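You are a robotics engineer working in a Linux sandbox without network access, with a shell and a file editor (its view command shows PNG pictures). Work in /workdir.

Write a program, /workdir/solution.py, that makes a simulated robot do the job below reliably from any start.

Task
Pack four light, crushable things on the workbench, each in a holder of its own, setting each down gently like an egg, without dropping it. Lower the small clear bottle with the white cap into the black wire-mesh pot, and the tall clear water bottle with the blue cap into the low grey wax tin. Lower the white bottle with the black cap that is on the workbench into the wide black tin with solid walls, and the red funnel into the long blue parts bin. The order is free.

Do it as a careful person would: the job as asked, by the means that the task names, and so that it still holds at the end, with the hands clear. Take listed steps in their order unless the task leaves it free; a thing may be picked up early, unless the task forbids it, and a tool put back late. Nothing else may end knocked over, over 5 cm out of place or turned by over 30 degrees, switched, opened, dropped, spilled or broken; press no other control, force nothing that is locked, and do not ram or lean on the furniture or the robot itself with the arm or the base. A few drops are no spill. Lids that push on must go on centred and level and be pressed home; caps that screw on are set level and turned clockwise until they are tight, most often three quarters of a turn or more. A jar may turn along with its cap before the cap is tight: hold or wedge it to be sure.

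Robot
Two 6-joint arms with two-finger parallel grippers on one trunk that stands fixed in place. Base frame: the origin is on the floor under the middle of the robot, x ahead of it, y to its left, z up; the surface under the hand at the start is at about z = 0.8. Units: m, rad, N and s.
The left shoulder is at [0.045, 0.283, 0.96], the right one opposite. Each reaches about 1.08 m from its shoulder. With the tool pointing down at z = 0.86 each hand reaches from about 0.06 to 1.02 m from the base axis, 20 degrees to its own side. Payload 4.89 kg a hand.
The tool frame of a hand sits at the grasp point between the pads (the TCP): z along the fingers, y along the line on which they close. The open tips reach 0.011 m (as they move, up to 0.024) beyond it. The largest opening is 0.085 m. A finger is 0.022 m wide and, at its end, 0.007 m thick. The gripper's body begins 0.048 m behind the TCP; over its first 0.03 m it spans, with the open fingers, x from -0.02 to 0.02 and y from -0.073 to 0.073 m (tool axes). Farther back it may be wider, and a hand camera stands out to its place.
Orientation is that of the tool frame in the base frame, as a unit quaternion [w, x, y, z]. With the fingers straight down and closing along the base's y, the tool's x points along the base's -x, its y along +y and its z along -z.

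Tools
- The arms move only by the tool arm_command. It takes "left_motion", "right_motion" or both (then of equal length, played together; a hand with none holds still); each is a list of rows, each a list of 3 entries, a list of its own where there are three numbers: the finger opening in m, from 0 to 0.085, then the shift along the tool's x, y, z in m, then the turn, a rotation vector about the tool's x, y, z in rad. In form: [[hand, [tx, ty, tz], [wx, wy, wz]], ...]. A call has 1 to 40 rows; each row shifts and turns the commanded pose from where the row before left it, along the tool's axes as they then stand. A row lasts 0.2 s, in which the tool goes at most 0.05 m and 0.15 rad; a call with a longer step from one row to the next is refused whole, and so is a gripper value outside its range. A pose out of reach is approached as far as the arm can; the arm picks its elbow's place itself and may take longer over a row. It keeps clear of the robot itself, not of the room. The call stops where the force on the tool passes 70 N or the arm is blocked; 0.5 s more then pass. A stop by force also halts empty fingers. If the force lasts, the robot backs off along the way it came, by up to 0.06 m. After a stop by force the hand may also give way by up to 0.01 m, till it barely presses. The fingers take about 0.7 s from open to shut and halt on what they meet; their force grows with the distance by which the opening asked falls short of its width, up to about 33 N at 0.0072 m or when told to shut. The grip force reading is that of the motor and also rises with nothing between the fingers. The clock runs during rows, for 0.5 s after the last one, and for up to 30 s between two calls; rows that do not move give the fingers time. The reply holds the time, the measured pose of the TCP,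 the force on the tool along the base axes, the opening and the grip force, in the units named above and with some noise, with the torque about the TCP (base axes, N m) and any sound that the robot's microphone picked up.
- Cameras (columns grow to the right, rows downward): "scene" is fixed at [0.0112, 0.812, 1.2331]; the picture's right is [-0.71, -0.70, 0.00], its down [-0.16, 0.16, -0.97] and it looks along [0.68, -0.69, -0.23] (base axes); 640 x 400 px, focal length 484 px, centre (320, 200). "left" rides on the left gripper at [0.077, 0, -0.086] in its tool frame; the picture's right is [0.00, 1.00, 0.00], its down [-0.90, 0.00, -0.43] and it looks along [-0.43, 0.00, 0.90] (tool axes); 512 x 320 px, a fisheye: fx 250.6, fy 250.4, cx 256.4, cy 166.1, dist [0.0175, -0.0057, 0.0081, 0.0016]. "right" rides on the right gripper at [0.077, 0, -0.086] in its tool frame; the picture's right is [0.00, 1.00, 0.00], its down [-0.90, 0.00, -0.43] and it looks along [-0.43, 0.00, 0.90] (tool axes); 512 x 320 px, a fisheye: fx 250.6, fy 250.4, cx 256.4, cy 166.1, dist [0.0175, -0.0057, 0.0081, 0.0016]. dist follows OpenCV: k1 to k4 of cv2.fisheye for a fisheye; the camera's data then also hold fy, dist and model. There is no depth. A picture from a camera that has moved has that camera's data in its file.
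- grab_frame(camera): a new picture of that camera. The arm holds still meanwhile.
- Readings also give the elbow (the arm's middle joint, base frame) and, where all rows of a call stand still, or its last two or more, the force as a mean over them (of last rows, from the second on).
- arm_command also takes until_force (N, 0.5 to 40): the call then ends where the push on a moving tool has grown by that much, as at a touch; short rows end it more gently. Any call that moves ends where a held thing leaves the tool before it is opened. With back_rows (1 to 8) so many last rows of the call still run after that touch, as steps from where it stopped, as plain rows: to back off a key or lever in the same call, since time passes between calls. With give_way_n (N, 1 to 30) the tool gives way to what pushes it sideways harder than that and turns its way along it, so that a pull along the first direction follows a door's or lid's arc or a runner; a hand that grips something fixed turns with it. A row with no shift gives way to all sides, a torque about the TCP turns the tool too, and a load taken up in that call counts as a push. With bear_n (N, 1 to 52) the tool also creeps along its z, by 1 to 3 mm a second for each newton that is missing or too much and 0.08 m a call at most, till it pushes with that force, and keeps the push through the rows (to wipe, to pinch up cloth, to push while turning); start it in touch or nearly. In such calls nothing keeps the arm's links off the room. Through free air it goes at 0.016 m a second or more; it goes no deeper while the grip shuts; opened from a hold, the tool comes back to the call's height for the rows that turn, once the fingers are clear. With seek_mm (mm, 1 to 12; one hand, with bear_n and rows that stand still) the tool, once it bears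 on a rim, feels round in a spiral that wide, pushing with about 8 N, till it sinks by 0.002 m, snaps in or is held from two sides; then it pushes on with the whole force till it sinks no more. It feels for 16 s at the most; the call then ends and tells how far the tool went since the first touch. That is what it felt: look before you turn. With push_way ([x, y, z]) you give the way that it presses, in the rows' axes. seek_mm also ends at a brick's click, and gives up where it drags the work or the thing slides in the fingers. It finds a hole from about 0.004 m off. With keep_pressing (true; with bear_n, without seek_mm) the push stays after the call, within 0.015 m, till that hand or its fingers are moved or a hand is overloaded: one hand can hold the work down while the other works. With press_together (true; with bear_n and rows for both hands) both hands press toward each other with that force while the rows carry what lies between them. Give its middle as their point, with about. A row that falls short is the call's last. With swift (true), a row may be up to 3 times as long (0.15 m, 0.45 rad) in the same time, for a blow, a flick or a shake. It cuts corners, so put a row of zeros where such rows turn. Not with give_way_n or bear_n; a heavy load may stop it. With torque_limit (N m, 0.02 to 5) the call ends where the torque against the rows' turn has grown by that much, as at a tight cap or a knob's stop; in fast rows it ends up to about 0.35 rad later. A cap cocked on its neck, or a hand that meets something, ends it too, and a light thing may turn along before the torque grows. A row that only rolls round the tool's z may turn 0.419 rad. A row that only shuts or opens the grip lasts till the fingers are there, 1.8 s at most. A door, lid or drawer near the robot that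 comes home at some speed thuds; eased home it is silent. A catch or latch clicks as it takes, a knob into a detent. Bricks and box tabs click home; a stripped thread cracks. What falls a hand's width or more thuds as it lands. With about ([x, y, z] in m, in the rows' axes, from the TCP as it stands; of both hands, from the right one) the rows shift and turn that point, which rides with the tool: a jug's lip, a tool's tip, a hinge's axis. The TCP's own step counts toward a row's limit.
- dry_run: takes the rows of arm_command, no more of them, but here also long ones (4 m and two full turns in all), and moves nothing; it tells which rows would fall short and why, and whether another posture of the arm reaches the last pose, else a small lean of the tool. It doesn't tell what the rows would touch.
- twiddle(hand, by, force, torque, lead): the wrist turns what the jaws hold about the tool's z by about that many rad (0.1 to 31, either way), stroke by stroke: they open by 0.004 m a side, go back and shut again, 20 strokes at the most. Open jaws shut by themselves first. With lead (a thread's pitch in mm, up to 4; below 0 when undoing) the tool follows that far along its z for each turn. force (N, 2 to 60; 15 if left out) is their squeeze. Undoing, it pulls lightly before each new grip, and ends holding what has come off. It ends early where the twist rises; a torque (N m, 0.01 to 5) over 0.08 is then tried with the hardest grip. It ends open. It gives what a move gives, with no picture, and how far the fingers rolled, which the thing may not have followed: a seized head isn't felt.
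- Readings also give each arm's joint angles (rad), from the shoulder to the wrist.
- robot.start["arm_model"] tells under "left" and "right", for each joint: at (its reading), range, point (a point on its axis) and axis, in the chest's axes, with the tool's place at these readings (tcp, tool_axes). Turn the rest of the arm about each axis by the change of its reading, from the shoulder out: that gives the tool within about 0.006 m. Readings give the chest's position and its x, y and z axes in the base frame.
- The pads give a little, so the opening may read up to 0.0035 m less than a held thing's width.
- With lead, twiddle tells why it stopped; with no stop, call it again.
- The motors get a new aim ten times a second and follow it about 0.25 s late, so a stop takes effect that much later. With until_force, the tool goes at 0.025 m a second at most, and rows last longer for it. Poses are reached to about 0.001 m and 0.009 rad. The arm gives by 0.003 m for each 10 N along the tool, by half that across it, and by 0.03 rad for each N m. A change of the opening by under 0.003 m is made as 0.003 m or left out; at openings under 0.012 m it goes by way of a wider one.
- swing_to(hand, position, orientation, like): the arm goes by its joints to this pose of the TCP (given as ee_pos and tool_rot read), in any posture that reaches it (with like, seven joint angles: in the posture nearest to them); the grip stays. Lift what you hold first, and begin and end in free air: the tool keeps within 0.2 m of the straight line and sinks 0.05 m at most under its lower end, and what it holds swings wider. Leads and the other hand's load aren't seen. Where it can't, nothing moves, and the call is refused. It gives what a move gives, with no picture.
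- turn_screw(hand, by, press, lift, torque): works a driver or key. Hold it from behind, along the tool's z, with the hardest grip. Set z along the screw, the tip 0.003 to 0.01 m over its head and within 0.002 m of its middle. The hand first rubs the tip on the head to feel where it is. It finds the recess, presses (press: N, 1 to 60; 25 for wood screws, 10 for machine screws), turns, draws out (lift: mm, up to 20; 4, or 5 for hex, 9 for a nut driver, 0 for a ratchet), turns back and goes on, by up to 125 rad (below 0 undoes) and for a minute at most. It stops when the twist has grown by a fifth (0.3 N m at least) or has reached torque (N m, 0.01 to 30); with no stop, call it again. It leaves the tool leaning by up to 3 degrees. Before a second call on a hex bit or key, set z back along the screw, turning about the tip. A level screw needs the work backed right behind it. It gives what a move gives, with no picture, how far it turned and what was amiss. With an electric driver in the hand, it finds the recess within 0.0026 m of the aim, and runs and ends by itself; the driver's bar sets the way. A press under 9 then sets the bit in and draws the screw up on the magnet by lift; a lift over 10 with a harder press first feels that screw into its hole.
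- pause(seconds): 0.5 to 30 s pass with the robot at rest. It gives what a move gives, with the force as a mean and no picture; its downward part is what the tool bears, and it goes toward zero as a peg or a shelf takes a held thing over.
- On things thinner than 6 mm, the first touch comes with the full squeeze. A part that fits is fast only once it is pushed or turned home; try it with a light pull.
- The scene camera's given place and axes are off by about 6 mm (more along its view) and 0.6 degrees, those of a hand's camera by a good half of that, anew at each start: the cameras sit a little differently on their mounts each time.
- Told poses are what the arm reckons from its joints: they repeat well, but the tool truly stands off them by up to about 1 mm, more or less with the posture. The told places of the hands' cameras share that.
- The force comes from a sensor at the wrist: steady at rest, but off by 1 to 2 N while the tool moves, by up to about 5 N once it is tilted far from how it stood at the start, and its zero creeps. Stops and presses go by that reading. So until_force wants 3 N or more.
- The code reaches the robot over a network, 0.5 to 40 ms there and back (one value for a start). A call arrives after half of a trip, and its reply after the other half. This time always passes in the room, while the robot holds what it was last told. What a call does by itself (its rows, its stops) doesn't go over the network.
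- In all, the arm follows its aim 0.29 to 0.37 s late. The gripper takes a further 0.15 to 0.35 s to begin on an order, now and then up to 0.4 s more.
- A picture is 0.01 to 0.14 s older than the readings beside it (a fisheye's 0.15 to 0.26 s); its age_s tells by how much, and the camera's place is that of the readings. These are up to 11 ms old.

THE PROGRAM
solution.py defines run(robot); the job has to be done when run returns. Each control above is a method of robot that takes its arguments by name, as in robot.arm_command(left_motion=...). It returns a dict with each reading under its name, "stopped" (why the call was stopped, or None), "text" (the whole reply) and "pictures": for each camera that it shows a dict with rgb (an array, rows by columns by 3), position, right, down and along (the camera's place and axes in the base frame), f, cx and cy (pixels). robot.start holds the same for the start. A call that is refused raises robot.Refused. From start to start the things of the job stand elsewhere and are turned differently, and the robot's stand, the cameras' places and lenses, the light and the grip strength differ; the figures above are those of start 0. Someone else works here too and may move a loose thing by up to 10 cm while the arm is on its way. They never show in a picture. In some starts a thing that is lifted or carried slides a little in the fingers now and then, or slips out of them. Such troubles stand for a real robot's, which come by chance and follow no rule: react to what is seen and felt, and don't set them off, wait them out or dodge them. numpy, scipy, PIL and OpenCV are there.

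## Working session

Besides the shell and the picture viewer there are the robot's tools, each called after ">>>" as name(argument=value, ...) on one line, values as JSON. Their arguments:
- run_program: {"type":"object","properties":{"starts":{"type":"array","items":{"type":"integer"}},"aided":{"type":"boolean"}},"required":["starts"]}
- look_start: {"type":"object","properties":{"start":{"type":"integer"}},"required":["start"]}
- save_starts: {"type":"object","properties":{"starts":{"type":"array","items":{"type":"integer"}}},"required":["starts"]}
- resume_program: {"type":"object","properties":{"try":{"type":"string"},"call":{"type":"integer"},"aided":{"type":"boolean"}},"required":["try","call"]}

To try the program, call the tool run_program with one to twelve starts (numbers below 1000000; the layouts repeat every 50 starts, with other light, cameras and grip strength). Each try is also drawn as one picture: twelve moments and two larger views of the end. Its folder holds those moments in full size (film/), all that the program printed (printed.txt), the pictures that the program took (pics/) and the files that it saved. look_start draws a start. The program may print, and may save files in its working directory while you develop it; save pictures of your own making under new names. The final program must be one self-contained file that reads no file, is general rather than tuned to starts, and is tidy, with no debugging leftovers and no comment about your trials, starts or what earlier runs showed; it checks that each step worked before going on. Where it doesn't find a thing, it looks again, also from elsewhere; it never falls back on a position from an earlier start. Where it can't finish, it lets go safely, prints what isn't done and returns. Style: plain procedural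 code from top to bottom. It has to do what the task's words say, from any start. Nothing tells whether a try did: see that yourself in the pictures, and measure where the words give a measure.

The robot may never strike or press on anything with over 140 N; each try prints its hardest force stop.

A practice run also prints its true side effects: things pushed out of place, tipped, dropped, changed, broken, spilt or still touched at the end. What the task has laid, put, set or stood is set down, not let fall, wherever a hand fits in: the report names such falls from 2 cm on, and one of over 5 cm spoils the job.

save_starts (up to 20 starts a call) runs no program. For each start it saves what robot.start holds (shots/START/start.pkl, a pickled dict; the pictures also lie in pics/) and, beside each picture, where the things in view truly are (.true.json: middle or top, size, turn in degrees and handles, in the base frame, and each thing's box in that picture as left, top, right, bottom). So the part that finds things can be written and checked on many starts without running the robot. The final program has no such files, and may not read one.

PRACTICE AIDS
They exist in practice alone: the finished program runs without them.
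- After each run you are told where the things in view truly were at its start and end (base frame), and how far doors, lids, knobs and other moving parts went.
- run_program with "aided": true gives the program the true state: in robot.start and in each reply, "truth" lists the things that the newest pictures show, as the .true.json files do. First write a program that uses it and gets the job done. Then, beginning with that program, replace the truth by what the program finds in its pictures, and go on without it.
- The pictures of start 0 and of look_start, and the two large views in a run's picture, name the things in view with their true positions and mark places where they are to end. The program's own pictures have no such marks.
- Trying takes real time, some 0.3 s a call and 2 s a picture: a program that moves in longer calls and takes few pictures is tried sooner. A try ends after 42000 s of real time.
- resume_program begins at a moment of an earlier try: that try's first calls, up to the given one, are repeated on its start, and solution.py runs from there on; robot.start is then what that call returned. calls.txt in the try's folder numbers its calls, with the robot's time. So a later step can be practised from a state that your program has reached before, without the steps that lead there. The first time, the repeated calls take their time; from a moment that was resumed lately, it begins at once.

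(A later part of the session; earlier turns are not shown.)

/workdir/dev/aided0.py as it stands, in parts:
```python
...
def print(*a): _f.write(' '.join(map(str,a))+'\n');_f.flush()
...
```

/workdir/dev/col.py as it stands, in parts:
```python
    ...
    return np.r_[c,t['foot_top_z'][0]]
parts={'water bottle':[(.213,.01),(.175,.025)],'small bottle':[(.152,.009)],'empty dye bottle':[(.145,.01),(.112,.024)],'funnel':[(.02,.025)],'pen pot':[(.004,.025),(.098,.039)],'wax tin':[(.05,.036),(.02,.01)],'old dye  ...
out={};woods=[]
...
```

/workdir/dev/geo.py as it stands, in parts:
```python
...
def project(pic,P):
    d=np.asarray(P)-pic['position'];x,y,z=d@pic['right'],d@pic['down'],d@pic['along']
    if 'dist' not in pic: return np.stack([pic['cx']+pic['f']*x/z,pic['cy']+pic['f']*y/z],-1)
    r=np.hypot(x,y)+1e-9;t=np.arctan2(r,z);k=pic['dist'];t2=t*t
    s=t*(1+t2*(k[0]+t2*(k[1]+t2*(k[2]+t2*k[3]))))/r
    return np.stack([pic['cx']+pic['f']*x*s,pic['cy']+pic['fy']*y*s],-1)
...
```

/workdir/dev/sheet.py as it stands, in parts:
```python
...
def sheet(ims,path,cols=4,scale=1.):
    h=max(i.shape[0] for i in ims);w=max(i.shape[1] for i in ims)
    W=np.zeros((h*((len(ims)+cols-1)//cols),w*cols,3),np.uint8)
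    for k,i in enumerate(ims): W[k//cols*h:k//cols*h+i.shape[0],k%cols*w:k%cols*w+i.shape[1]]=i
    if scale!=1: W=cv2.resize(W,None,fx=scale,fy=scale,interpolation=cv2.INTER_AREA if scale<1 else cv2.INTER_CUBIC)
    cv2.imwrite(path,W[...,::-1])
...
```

View /workdir/dev/m.png

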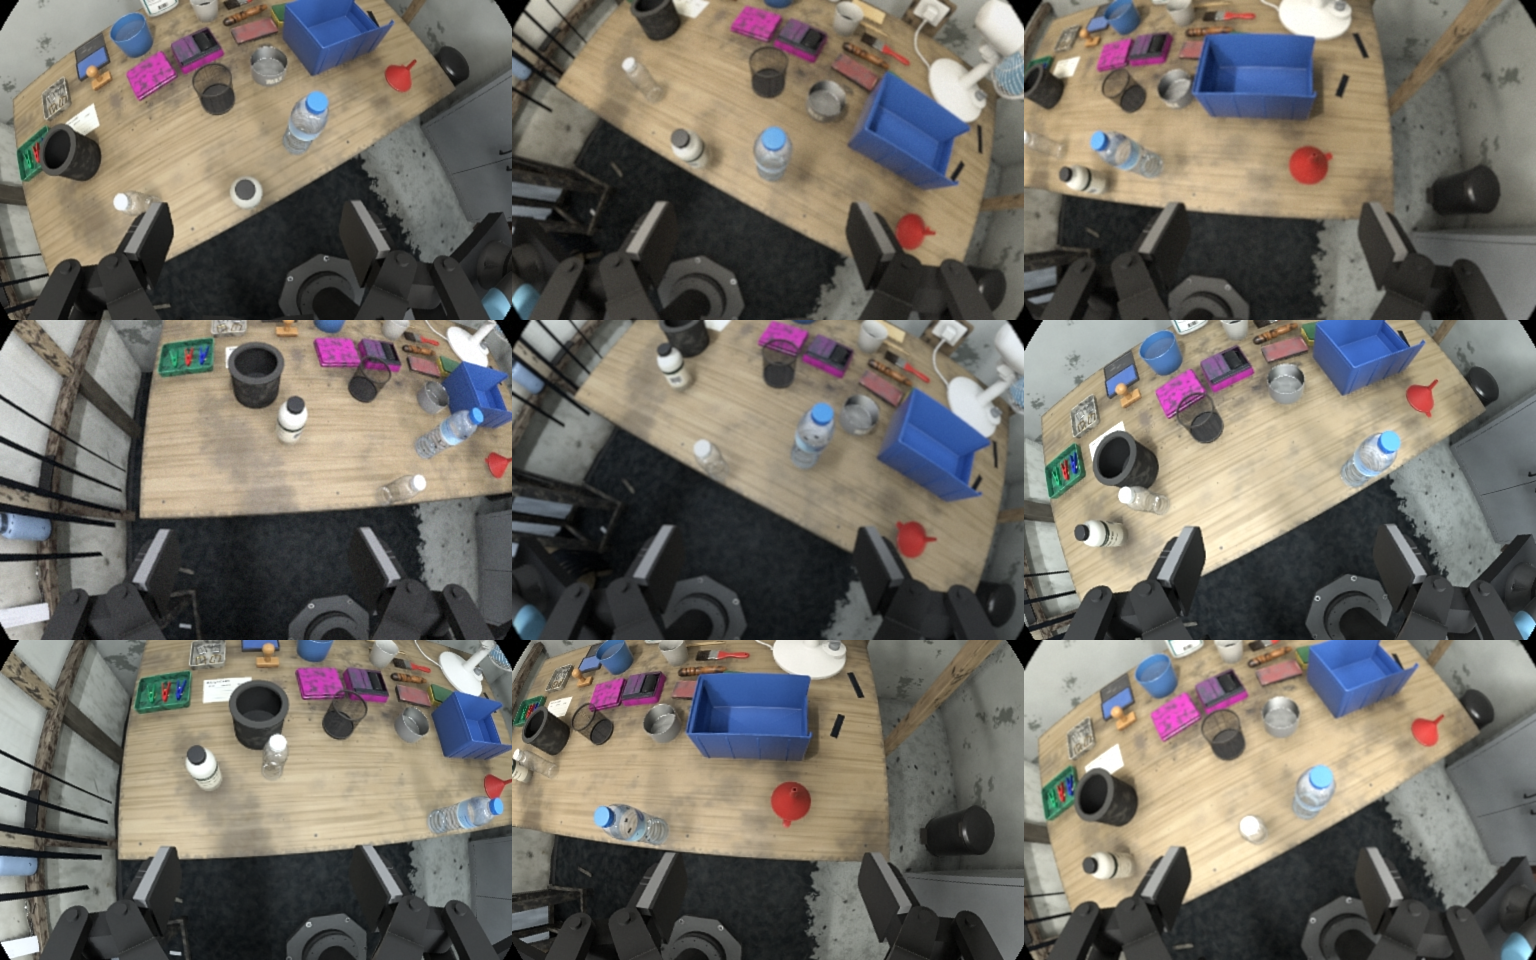

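```bash
cd /workdir; cat > dev/see.py <<'E'
import cv2
import numpy as np
from scipy.spatial.transform import Rotation

BENCH = 0.8
UP = np.array([0.0, 0.0, 1.0])
PROFILE = {
    "small bottle": [(0, .0228), (.11, .0228), (.122, .018), (.128, .012), (.139, .0143), (.152, .0143)],
    "water bottle": [(0, .03), (.155, .03), (.183, .023), (.191, .013), (.199, .016), (.213, .016)],
    "white bottle": [(0, .028), (.1, .028), (.118, .021), (.125, .013), (.13, .0163), (.145, .0163)],
    "funnel": [(0, .043), (.003, .043), (.055, .006), (.094, .004)],
    "mesh pot": [(0, .04), (.098, .04)],
    "wax tin": [(0, .043), (.05, .043)],
    "black tin": [(0, .057), (.112, .0595)],
}
BIN_HALF = np.array([.075, .1175])
BIN_HEIGHT = .125

# (low, high, radius)
OUTLINES = {
    "small bottle": [(.139, .152, .0143)],
    "water bottle": [(.199, .213, .016)],
    "white bottle": [(.13, .145, .0163)],
    "funnel": [(.001, .003, .043)],
    "mesh pot": [(.002, .097, .04), (.097, .097, .04), (.003, .003, .039)],
    "wax tin": [(.001, .05, .043), (.05, .05, .0425)],
    "black tin": [(.001, .112, .0585), (.112, .112, .045)],
}
PATCHES = {
    "small bottle": [("white", [(.152, .004), (.152, .01)])],
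    "water bottle": [("sky", [(.213, .005), (.213, .012)])],
    "white bottle": [("black", [(.145, .005), (.145, .012)]), ("white", [(.108, .024)])],
    "funnel": [("red", [(.006, .037), (.03, .02), (.055, .002)])],
    "mesh pot": [("black", [(.004, .02), (.004, .033)])],
    "wax tin": [("metal", [(.047, .037), (.004, .037)])],
    "black tin": [("black", [(.112, .052), (.112, .037), (.01, .05)])],
}

def ramp(x, a, b):
    return np.clip((x - a) / (b - a), 0, 1)

def unit(v):
    return v / (np.linalg.norm(v, axis=-1, keepdims=True) + 1e-12)

def project(view, points):
    d = np.asarray(points, np.float32) - np.float32(view["position"])
    x, y, z = (d @ np.float32(view[k]) for k in ("right", "down", "along"))
    r = np.hypot(x, y) + np.float32(1e-9)
    t = np.arctan2(r, z)
    k = np.float32(view["dist"])
    t2 = t * t
    s = t * (1 + t2 * (k[0] + t2 * (k[1] + t2 * (k[2] + t2 * k[3])))) / r
    return np.stack([view["cx"] + view["f"] * x * s, view["cy"] + view["fy"] * y * s], -1).astype(np.float32)

def sample(image, pixels):
    return cv2.remap(image, pixels, None, cv2.INTER_LINEAR)

def blank(view, mask, points):
    hull = cv2.convexHull(np.round(project(view, points)).astype(np.int32).reshape(-1, 2))
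    cv2.fillConvexPoly(mask, hull, 0)

def box(xs, ys, zs):
    return np.array([[x, y, z] for x in xs for y in ys for z in zs])

def make_view(pic, tcp, R, opening):
    view = dict(pic)
    rgb = pic["rgb"]
    rows, cols = np.mgrid[:rgb.shape[0], :rgb.shape[1]]
    free = (np.hypot(cols - view["cx"], rows - view["cy"]) < 1.1 * view["f"]).astype(np.float32)
    tip = .025 - .013 * (opening / .085) ** 2
    half = opening / 2
    for s in (1, -1):
        blank(view, free, tcp + box((-.013, .013), (s * (half - .001), s * (half + .011)), (tip - .045, tip + .002)) @ R.T)
        blank(view, free, tcp + np.vstack([box((-.02, .02), (s * (half - .002), s * (half + .024)), (tip - .042, tip - .06)), box((-.02, .02), (s * .006, s * .073), (-.075,))]) @ R.T)
    blank(view, free, tcp + box((-.03, .03), (-.05, .05), (-.055, -.08)) @ R.T)
    log = np.log(cv2.GaussianBlur(rgb.astype(np.float32), (0, 0), .6) + 8)
    tone = np.stack([log[..., 1], log[..., 0] - log[..., 1], log[..., 2] - log[..., 1]], -1)
    px = project(view, box(np.arange(.6, 1.0, .01), np.arange(-.55, .6, .01), (BENCH,))[None])
    c = sample(tone, px)[sample(free, px) > .99]
    c = c[(c[:, 0] > 4) & (abs(c[:, 1] - .1) < .2) & (abs(c[:, 2] + .15) < .25)]
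    wood = np.median(c, 0) if len(c) > 30 else np.float32([5, .1, -.15])
    tone -= wood
    light, red, blue = tone[..., 0], tone[..., 1], tone[..., 2]
    grey = ramp(np.hypot(red + .09, blue - .15), .165, .085)
    cool = ramp(blue - red, .45, .75) * ramp(red, -.05, -.2)
    view.update(free=free, tone=tone * np.float32([1, 1.5, 1.5]),
                white=grey * ramp(light, -.5, .2), black=grey * ramp(light, .1, -.5),
                metal=np.maximum(grey, .6 * ramp(red, -.08, -.14)) * ramp(light, -.8, -.3),
                sky=cool * ramp(light, -.7, -.2), blue=cool, red=ramp(red - np.maximum(blue, 0), .3, .65))
    return view

def rings(foot, axis, eye, heights, radii, angles):
    to_eye = eye - foot
    front = unit(to_eye - axis * np.sum(to_eye * axis, -1, keepdims=True) + 1e-7)
    frame = np.stack([axis, front, np.cross(axis, front)], 1).astype(np.float32)
    local = np.stack(np.broadcast_arrays(heights, radii * np.cos(angles), radii * np.sin(angles)), -1).astype(np.float32)
    return foot[:, None].astype(np.float32) + local @ frame

def marks(name, poses, view, blur):
    foot, axis = poses[:, :3], poses[:, 3:]
    eye = view["position"]
    if name == "blue bin":
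        frame = np.stack([axis, np.cross(UP, axis), np.broadcast_to(UP, axis.shape)], 1)
        w = max(blur, .003)
        hx, hy = BIN_HALF
        out = []
        for g in (-w, w):
            out.append(np.vstack([box((-hx - g, hx + g), np.linspace(-.1, .1, 7), (0,)), box(np.linspace(-.06, .06, 5), (hy + g,), (0,))]))
        normal = unit(out[1] - out[0]) @ frame
        inner, outer = (foot[:, None] + o @ frame for o in out)
        rise = np.where(np.sum((eye - inner) * normal, -1) > 0, .002, BIN_HEIGHT)[..., None] * UP
        pts = np.vstack([box((-hx + .006, hx - .006), np.linspace(-hy + .008, hy - .006, 5), (.005, BIN_HEIGHT - .004))])
        return inner + rise, outer + rise, [("blue", foot[:, None] + pts @ frame)]
    n = 20
    low, high, radius = np.repeat(OUTLINES[name], n, 0).T
    angles = (np.arange(len(low)) + .5) * 2 * np.pi / n
    off = np.linalg.norm(np.cross(eye - foot, axis), axis=1)[:, None]
    heights = np.where(off * np.cos(angles) > radius, low, high)
    w = np.maximum(blur, 1.6 / view["f"] * np.linalg.norm(foot + high[0] * axis - eye, axis=1))[:, None]
    patches = []
    for colour, circles in PATCHES[name]:
        h, r = np.repeat(circles, 8, 0).T
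        patches.append((colour, rings(foot, axis, eye, h, r, np.arange(len(h)) * np.pi / 4)))
    return rings(foot, axis, eye, heights, radius - w, angles), rings(foot, axis, eye, heights, radius + w, angles), patches

def match(name, poses, views, blur=0.):
    sums, counts, best = 0, 0, 0
    for view in views:
        inner, outer, patches = marks(name, poses, view, blur)
        a, b = project(view, inner), project(view, outer)
        step = np.linalg.norm(sample(view["tone"], a) - sample(view["tone"], b), axis=-1)
        terms = [(step ** 2 / (step ** 2 + .2 ** 2), sample(view["free"], a) * sample(view["free"], b) > .99)]
        for colour, points in patches:
            px = project(view, points)
            terms.append((sample(view[colour], px), sample(view["free"], px) > .99))
        weight = 1 / np.sum((poses[:, :3] - view["position"]) ** 2, 1) ** 1.5
        sums = sums + weight * np.array([(v * ok).mean(1) for v, ok in terms])
        counts = counts + weight * np.array([ok.mean(1) for v, ok in terms])
        best = np.maximum(best, weight)
    return np.prod(sums / np.maximum(counts, .55 * best), 0)

def grid(centre, half, step):
    half = np.broadcast_to(half, 2)
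    return centre + np.pad(box(*(np.arange(-h, h + 1e-6, step) for h in half), (0,)), ((0, 0), (0, 3)))

def turned(poses, angles):
    return np.vstack([np.c_[poses[:, :3], Rotation.from_rotvec(a * UP).apply(poses[:, 3:])] for a in angles])

def find(name, views, centre, half, n=3):
    step = .012 if name == "blue bin" else .005
    poses = grid(centre, half, step)
    if name == "blue bin":
        poses = turned(poses, np.linspace(-.3, .3, 5))
    score = np.concatenate([match(name, poses[i:i + 4000], views, .7 * step) for i in range(0, len(poses), 4000)])
    out = []
    for _ in range(n):
        pose = poses[np.argmax(score)]
        score[np.linalg.norm(poses[:, :2] - pose[:2], axis=1) < 6 * step] = -1
        for fine in (step / 2.5, step / 10):
            near = grid(pose, 4 * fine, fine)
            if name == "blue bin":
                near = turned(near, np.arange(-3, 4) * 8 * fine)
            s = match(name, near, views, fine)
            pose = near[np.argmax(s)]
        out.append((s.max(), pose))
    return sorted(out, key=lambda o: -o[0])
E
cat > dev/ev.py <<'E'
import sys,pickle,glob,time;sys.path.insert(0,'dev')
from see import *;from sheet import *
TN={'small bottle':'small bottle','water bottle':'water bottle','empty dye bottle':'white bottle','funnel':'funnel','pen pot':'mesh pot','wax tin':'wax tin','old dye tin':'black tin','buckle bin':'blue bin'}
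HOLD={'small bottle':'mesh pot','water bottle':'wax tin','white bottle':'black tin','funnel':'blue bin'}
def tpose(t):
    c=np.array(t['centre'][:2]);a=np.radians(t['yaw']);d=np.array([np.cos(a),np.sin(a)])
    if t['name']=='funnel': c=c-.0075*d
    return np.r_[c,t['foot_top_z'][0],np.r_[d,0] if t['name']=='buckle bin' else UP]
def mv(cam,pic,r):
    q=r[cam+'_tool_rot'];return make_view(pic,np.array(r[cam+'_ee_pos']),Rotation.from_quat(q[1:]+q[:1]).as_matrix(),r[cam+'_opening'])
if __name__=='__main__':
  res={};ims=[]
  for f in sorted(glob.glob('runs/004_*/log.pkl')):
    L=[l for l in pickle.load(open(f,'rb')) if l[1]!='scene']
    V=[mv(l[1],l[2],l[4]) for l in L];T=[{TN[t['name']]:tpose(t) for t in l[3] if t['name'] in TN} for l in L]
    T0={k:v for t in T[:4] for k,v in t.items()}
    def rec(k,o,t): res.setdefault(k,[]).append((o[0][0],o[1][0],*(1000*(o[0][1]-t)[:2])))
    t0=time.time()
    for n in T0: rec((n,'survey'),find(n,V[:4],np.r_[.77,0,.8,[1,0,0] if n=='blue bin' else UP],(.28,.66)),T0[n])
    for l,v,t in zip(L,V,T):
        st=l[0].split()[0]
        if st in('hover','near','at','after','lift'): n=TN[l[0].split(' ',1)[1]]
        elif st=='pre': n=HOLD[TN[l[0].split(' ',1)[1]]]
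        else: continue
        if n in t: rec((n,st),find(n,[v],t[n]+[.002,.001,0,0,0,0],.12),t[n])
        if len(ims)<3 and st in('hover','near','lift') and n=='white bottle': ims.append((v['rgb']*.7+np.array([70,0,0])*(1-v['free'][...,None])).astype(np.uint8))
  print(time.time()-t0)
  for k in sorted(res):
    a=np.array(res[k]);print('%-22s'%' '.join(k),'best %.2f..%.2f second<=%.2f ratio<=%.2f'%(a[:,0].min(),a[:,0].max(),a[:,1].max(),(a[:,1]/a[:,0]).max()),' '.join('%.0f,%.0f'%tuple(e) for e in a[:,2:]))
  sheet(ims,'dev/m.png',3)
E
python3 dev/ev.py
```

```text
4.892672777175903
black tin pre          best 0.66..0.85 second<=0.34 ratio<=0.47 6,2 2,-2 4,-4 3,5 2,4 6,1 7,-2 3,-3 5,4 3,4
black tin survey       best 0.59..0.79 second<=0.42 ratio<=0.63 8,5 4,-3 5,-1 5,7 2,9 13,3 8,2 3,-3 4,4 4,6
blue bin pre           best 0.64..0.74 second<=0.70 ratio<=0.98 22,7 24,2 21,27 26,2 -2,-4 34,3 14,66 28,-4 7,3 16,-3
blue bin survey        best 0.37..0.58 second<=0.40 ratio<=0.75 7,-1 10,-3 4,-2 7,-1 3,-7 8,-12 2,-2 -3,-8 8,6 2,0
funnel after           best 0.48..0.64 second<=0.35 ratio<=0.69 -0,9 1,3 -4,-0 2,3 -3,2 1,10 -3,1 -1,5 1,10 -0,3
funnel at              best 0.69..0.94 second<=0.24 ratio<=0.27 2,6 2,0 -2,-1 3,-1 0,-1 -1,6 -1,-0 1,3 -0,7 2,1
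funnel hover           best 0.81..0.90 second<=0.26 ratio<=0.31 6,8 4,3 -4,0 1,0 2,1 0,10 -0,3 -0,3 5,12 3,3
funnel lift            best 0.75..0.89 second<=0.22 ratio<=0.29 4,5 3,1 -1,-0 3,-0 -2,-0 -0,7 -2,-2 -0,2 2,7 2,0
funnel near            best 0.88..0.96 second<=0.22 ratio<=0.24 3,7 2,-0 -3,1 3,-0 1,-0 -1,7 2,-36 0,3 1,8 1,0
funnel survey          best 0.65..0.85 second<=0.37 ratio<=0.46 6,2 3,-4 -0,-3 4,-1 -0,-3 6,2 0,-2 2,-1 5,8 3,1
mesh pot pre           best 0.61..0.70 second<=0.42 ratio<=0.69 6,-2 -0,-2 2,-5 5,4 4,2 6,-3 8,-1 2,-2 3,4 3,2
mesh pot survey        best 0.52..0.70 second<=0.51 ratio<=0.89 8,2 7,-3 3,-0 5,5 3,5 10,4 3,-1 2,-2 5,7 2,5
small bottle after     best 0.71..0.81 second<=0.37 ratio<=0.50 3,-1 -2,-3 -1,-3 2,4 2,4 -2,0 3,-0 -0,-3 2,4 2,2
small bottle at        best 0.42..0.81 second<=0.57 ratio<=0.87 3,-0 -3,-2 -1,-4 3,4 2,5 -4,-1 3,0 -0,-4 1,3 1,2
small bottle hover     best 0.73..0.81 second<=0.57 ratio<=0.71 4,-0 -3,-4 -0,-4 4,5 3,4 -1,-0 3,-2 0,-5 2,3 1,2
small bottle lift      best 0.45..0.76 second<=0.55 ratio<=0.98 3,-1 -3,-2 -2,-4 2,3 3,6 -3,1 1,-3 -1,-4 1,3 1,3
small bottle near      best 0.61..0.79 second<=0.57 ratio<=0.72 3,-0 -3,-2 -0,-4 3,4 2,4 -2,1 2,-1 -1,-3 2,4 1,2
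small bottle survey    best 0.45..0.61 second<=0.45 ratio<=0.85 6,1 0,-6 4,-1 3,4 3,7 3,-2 3,-4 2,-8 3,3 4,6
water bottle after     best 0.79..0.94 second<=0.33 ratio<=0.37 -0,6 1,1 -1,-1 3,1 1,-0 0,6 -0,-2 2,5 0,7 2,2
water bottle at        best 0.65..0.90 second<=0.30 ratio<=0.37 -1,6 0,2 -1,-1 3,1 2,0 -0,6 0,-1 0,6 -1,7 2,2
water bottle hover     best 0.79..0.90 second<=0.24 ratio<=0.29 -1,6 1,1 -1,-1 3,2 2,1 1,7 -0,-1 2,7 0,7 2,1
water bottle lift      best 0.69..0.91 second<=0.46 ratio<=0.62 -1,7 -0,1 -1,-1 4,2 2,0 -0,7 0,-2 2,6 -0,5 2,1
water bottle near      best 0.77..0.92 second<=0.32 ratio<=0.37 -1,6 1,1 -1,-1 3,2 0,-1 -0,6 0,-1 2,5 -1,7 2,1
water bottle survey    best 0.51..0.85 second<=0.55 ratio<=0.86 3,7 3,-3 0,0 3,3 2,3 3,4 5,-4 1,-6 3,8 -0,1
wax tin pre            best 0.37..0.48 second<=0.35 ratio<=0.84 3,3 7,-3 3,-0 5,0 2,0 4,9 1,-5 1,2 6,5 3,-2
wax tin survey         best 0.31..0.43 second<=0.32 ratio<=0.97 9,0 8,-3 2,-1 5,4 3,2 11,-3 122,641 4,-4 6,7 2,1
white bottle after     best 0.49..0.66 second<=0.17 ratio<=0.30 3,0 -4,-4 -0,-4 2,5 2,5 -4,-0 3,-0 -0,-3 1,3 2,3
white bottle at        best 0.25..0.37 second<=0.10 ratio<=0.36 2,-2 -2,-3 -0,-3 1,5 3,3 -4,0 2,1 1,-3 0,3 2,1
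white bottle hover     best 0.62..0.79 second<=0.15 ratio<=0.20 4,-2 -1,-3 2,-4 2,6 4,2 0,1 3,1 0,-5 2,4 4,1
white bottle lift      best 0.22..0.44 second<=0.19 ratio<=0.80 1,0 -0,-1 -0,-3 0,5 1,2 -2,-0 1,0 2,0 -0,2 1,1
white bottle near      best 0.45..0.73 second<=0.15 ratio<=0.22 3,-1 -2,-3 1,-4 1,6 2,4 -4,1 3,-0 0,-3 2,4 2,2
white bottle survey    best 0.28..0.59 second<=0.19 ratio<=0.43 5,-0 2,-3 2,-0 3,6 1,7 4,1 5,5 1,-4 1,7 2,3
```

View /workdir/dev/m.png

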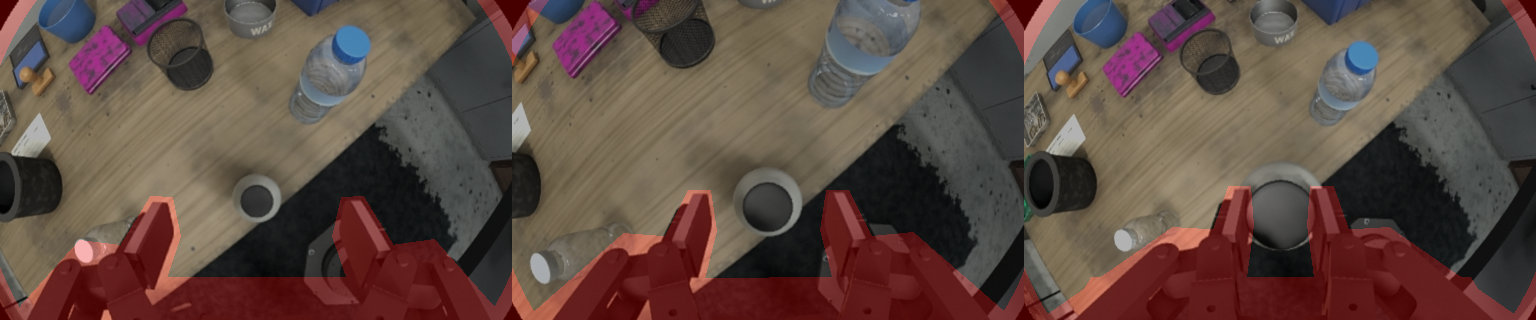

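```bash
cd /workdir; cat > dev/cal.py <<'E'
import sys,pickle,glob,time,itertools;sys.path.insert(0,'dev')
from ev import *
from scipy.optimize import least_squares
def rays(view,px):
    K=np.array([[view['f'],0,view['cx']],[0,view['fy'],view['cy']],[0,0,1]])
    u=cv2.fisheye.undistortPoints(np.float64(px).reshape(-1,1,2),K,np.float64(view['dist'])).reshape(-1,2)
    return unit(np.c_[u,np.ones(len(u))])
def axes(v):
    u,_,vt=np.linalg.svd(np.c_[v['right'],v['down'],v['along']]);return u@vt
def calibrate(views,off=0.):
    sift=cv2.SIFT_create(contrastThreshold=.015,enable_precise_upscale=True)
    F=[]
    for v in views:
        kp,d=sift.detectAndCompute(cv2.cvtColor(v['rgb'],cv2.COLOR_RGB2GRAY),cv2.erode(np.uint8(v['free']),np.ones((15,15))))
        F.append((rays(v,np.array([k.pt for k in kp])+off),d))
    A,B,I,J=[],[],[],[];cnt=[]
    for i,j in itertools.combinations(range(len(views)),2):
        m=[a for a,b in cv2.BFMatcher().knnMatch(F[i][1],F[j][1],k=2) if a.distance<.75*b.distance]
        for a in m: A.append(F[i][0][a.queryIdx]);B.append(F[j][0][a.trainIdx]);I.append(i);J.append(j)
    A,B,I,J=map(np.array,(A,B,I,J))
    R=np.array([axes(v) for v in views]);P=np.array([v['position'] for v in views])
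    def miss(x):
        r=R@Rotation.from_rotvec(x[3:]).as_matrix();p=P+R@x[:3]
        a=np.einsum('nij,nj->ni',r[I],A);b=np.einsum('nij,nj->ni',r[J],B);t=unit(p[J]-p[I])
        ta,tb=np.cross(t,a),np.cross(t,b)
        return 250*np.sum(ta*b,1)/np.sqrt(np.sum(ta**2+tb**2,1))
    x=np.zeros(6);prior=np.array([.004]*3+[.006]*3)
    for lim in (10,3,1):
        ok=abs(miss(x))<lim
        o=least_squares(lambda x:np.r_[miss(x)[ok],.3*x/prior],x,loss='cauchy',f_scale=lim/3,x_scale=prior);x=o.x
    return x,ok.sum(),(ok&(I==0)).sum(),np.median(abs(miss(x)[ok]))
def fix(v,x):
    v=dict(v);R=axes(v);v['position']=v['position']+R@x[:3];v['right'],v['down'],v['along']=(R@Rotation.from_rotvec(x[3:]).as_matrix()).T;return v
if __name__=='__main__':
  for f in sorted(glob.glob('runs/004_*/log.pkl')):
    s=f.split('start')[1].split('/')[0];st=pickle.load(open(f'shots/{s}/start.pkl','rb'))
    for side in('left','right'):
        L=[l for l in pickle.load(open(f,'rb')) if l[1]==side]
        V=[mv(side,st['pictures'][side],st)]+[mv(l[1],l[2],l[4]) for l in L[:2]+[l for l in L if l[0].startswith('hover')]]
        x,n,n0,med=calibrate(V);e=[]
        for l in L:
            k=l[0].split()[0]
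            if k not in('near','pre'):continue
            nm=TN[l[0].split(' ',1)[1]];nm=HOLD[nm] if k=='pre' else nm
            if nm=='blue bin':continue
            t=[tpose(t) for t in l[3] if TN.get(t['name'])==nm][0]
            e.append('%.1f,%.1f'%tuple(1000*(find(nm,[fix(mv(l[1],l[2],l[4]),x)],t,.02,1)[0][1]-t)[:2]))
        print(s,side[0],np.round(x*1000,1),n,n0,'%.2f'%med,*e)
E
python3 dev/cal.py
```

```text
1 l [ 1.1  2.5  1.4 -5.   4.6  7.4] 884 300 0.13 -0.5,-1.0 1.0,-1.0 -0.5,-1.0 0.0,-2.5
1 r [ 5.3 -1.3 19.9 -0.2  3.   3.8] 422 139 0.33 9.0,-1.0 9.0,5.0 0.0,-14.5
11 l [ -2.2   1.7 -13.8   0.4  -1.7   2.7] 470 166 0.28 -7.0,0.0 4.0,2.5 -7.0,1.5 -0.5,2.0
11 r [  4.1  -0.4   7.4  -3.7 -10.8   5.9] 333 121 0.30 2.5,-1.0 2.5,0.0 4.5,-2.5
13 l [-2.9  2.7 15.9  2.1  0.2 14.1] 513 115 0.35 0.0,0.0 -2.0,-1.5 1.5,0.5 -1.0,-2.0
13 r [ 0.6 -3.3 15.7  4.7  0.5  5.3] 851 255 0.38 2.5,1.5 6.0,3.0 8.0,1.5
2 l [ 4.7  1.4 -4.4 -2.2  5.3 -0.3] 680 216 0.21 -3.0,0.0 0.0,-1.0 -2.0,1.0 1.0,-1.5
2 r [ 0.3  3.7  6.5  4.5  2.8 11.9] 506 172 0.31 1.0,-2.0 2.5,0.0 3.5,-2.5
3 l [ 5.5  0.1 -2.9  1.3 -2.2  0.7] 303 102 0.28 -0.5,-0.5 3.0,-0.5 0.0,-1.0 2.5,-3.5
3 r [  3.2 -12.3  20.1  -6.6   7.7   9.9] 548 205 0.34 20.0,-3.0 15.5,7.0 11.5,-0.5
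4 l [  1.9  -5.9  -6.6 -13.8  -1.4   1.1] 585 146 0.23 -3.0,-2.5 8.5,0.5 -2.0,-2.5 4.5,-1.0
4 r [ 4.7  1.1 -3.7 -7.   1.1 -5.1] 726 166 0.22 0.0,1.5 0.0,0.5 3.0,2.0
5 l [ 1.3  3.9  2.3  1.  -0.   4.7] 447 169 0.23 -1.0,-1.0 3.0,-2.0 -1.5,0.0 3.5,-1.0
5 r [-1.   0.8 -9.5  7.2  1.9 -1.2] 409 183 0.32 3.5,-30.0 -1.5,-2.0 3.0,-2.5
6 l [-5.3 -1.1 -0.  -1.6 -0.5  0.1] 564 138 0.24 3.5,1.0 5.5,1.5 3.0,0.0 5.0,1.5
6 r [  4.6   1.9 -14.    4.    0.1   5.8] 611 194 0.37 -1.0,-2.0 0.5,-1.5 5.0,-2.0
7 l [ 4.3 -5.4  7.3 -5.3  1.7 10.3] 480 143 0.28 4.0,-2.0 3.5,-2.0 3.5,-3.5 2.5,-2.0
7 r [ 7.4 -0.1  8.7 -7.2  0.   5.5] 542 174 0.35 3.5,1.0 5.0,1.5 6.0,-3.5
9 l [ 1.2  0.4  2.8 -2.   5.8  1.8] 721 243 0.36 0.5,0.0 0.0,1.5 0.0,0.0 -0.5,0.0
9 r [ 1.   1.3 -7.9  1.3 -2.4  2.5] 485 236 0.30 -1.0,-0.5 0.0,-1.0 4.0,-2.0
```

```bash
cd /workdir; python3 - <<'E'
s=open('dev/see.py').read()
s=s.replace("""    view.update(free=free, tone=tone * np.float32([1, 1.5, 1.5]),
""","""    tone = tone * np.float32([1, 2, 2])
    gx, gy = (cv2.Sobel(tone, -1, i, 1 - i, scale=1 / 8) for i in (1, 0))
    grain = cv2.GaussianBlur(np.stack([gx * gx - gy * gy, 2 * gx * gy, gx * gx + gy * gy], -1).sum(2), (0, 0), 1.)
    view.update(free=free, tone=tone, grain=grain[..., :2] / (grain[..., 2:] + .02 ** 2),
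""")
s=s.replace("""        terms = [(step ** 2 / (step ** 2 + .2 ** 2), sample""","""        edge = step ** 2 / (step ** 2 + .2 ** 2)
        if sharp:
            dx, dy = np.moveaxis(unit(b - a), -1, 0)
            c, s = np.moveaxis(sample(view["grain"], (a + b) / 2), -1, 0)
            edge *= ramp(c * (dx * dx - dy * dy) + s * 2 * dx * dy, .3, .85)
        terms = [(edge, sample""")
s=s.replace("views, blur=0.):","views, blur=0., sharp=True):").replace("views, .7 * step)","views, .7 * step, False)").replace("half, n=3","half, n=6")
open('dev/see.py','w').write(s)
s=open('dev/ev.py').read()
s=s.replace("o[1][0],*(1000*(o[0][1]-t)[:2])","max(q[0] for q in o if np.linalg.norm(q[1][:2]-o[0][1][:2])>.015),*(1000*(o[0][1]-t)[:2])")
s=s.replace("' '.join('%.0f,%.0f'%tuple(e) for e in a[:,2:])","'err %.0f'%np.linalg.norm(a[:,2:],axis=1).max()")
open('dev/ev.py','w').write(s)
E
python3 dev/ev.py
```

```text
5.41577935218811
black tin pre          best 0.69..0.85 second<=0.32 ratio<=0.41 err 7
black tin survey       best 0.47..0.63 second<=0.34 ratio<=0.61 err 12
blue bin pre           best 0.48..0.72 second<=0.58 ratio<=0.99 err 72
blue bin survey        best 0.35..0.54 second<=0.33 ratio<=0.70 err 12
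funnel after           best 0.48..0.65 second<=0.16 ratio<=0.30 err 10
funnel at              best 0.71..0.95 second<=0.13 ratio<=0.14 err 7
funnel hover           best 0.79..0.91 second<=0.18 ratio<=0.21 err 12
funnel lift            best 0.73..0.88 second<=0.16 ratio<=0.19 err 7
funnel near            best 0.85..0.97 second<=0.14 ratio<=0.15 err 38
funnel survey          best 0.60..0.75 second<=0.27 ratio<=0.39 err 10
mesh pot pre           best 0.57..0.68 second<=0.29 ratio<=0.51 err 8
mesh pot survey        best 0.33..0.59 second<=0.31 ratio<=0.92 err 10
small bottle after     best 0.71..0.80 second<=0.30 ratio<=0.39 err 5
small bottle at        best 0.42..0.81 second<=0.35 ratio<=0.59 err 5
small bottle hover     best 0.74..0.82 second<=0.27 ratio<=0.34 err 5
small bottle lift      best 0.44..0.76 second<=0.33 ratio<=0.63 err 6
small bottle near      best 0.63..0.80 second<=0.35 ratio<=0.44 err 5
small bottle survey    best 0.32..0.48 second<=0.23 ratio<=0.72 err 8
water bottle after     best 0.84..0.96 second<=0.26 ratio<=0.28 err 7
water bottle at        best 0.72..0.94 second<=0.15 ratio<=0.19 err 7
water bottle hover     best 0.87..0.94 second<=0.13 ratio<=0.14 err 7
water bottle lift      best 0.74..0.95 second<=0.45 ratio<=0.60 err 7
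water bottle near      best 0.84..0.95 second<=0.16 ratio<=0.18 err 7
water bottle survey    best 0.40..0.76 second<=0.24 ratio<=0.57 err 8
wax tin pre            best 0.33..0.42 second<=0.27 ratio<=0.77 err 11
wax tin survey         best 0.19..0.38 second<=0.21 ratio<=0.81 err 11
white bottle after     best 0.49..0.66 second<=0.08 ratio<=0.13 err 5
white bottle at        best 0.25..0.37 second<=0.08 ratio<=0.23 err 5
white bottle hover     best 0.62..0.79 second<=0.10 ratio<=0.14 err 6
white bottle lift      best 0.21..0.39 second<=0.14 ratio<=0.65 err 4
white bottle near      best 0.45..0.73 second<=0.10 ratio<=0.17 err 6
white bottle survey    best 0.26..0.49 second<=0.08 ratio<=0.28 err 8
```

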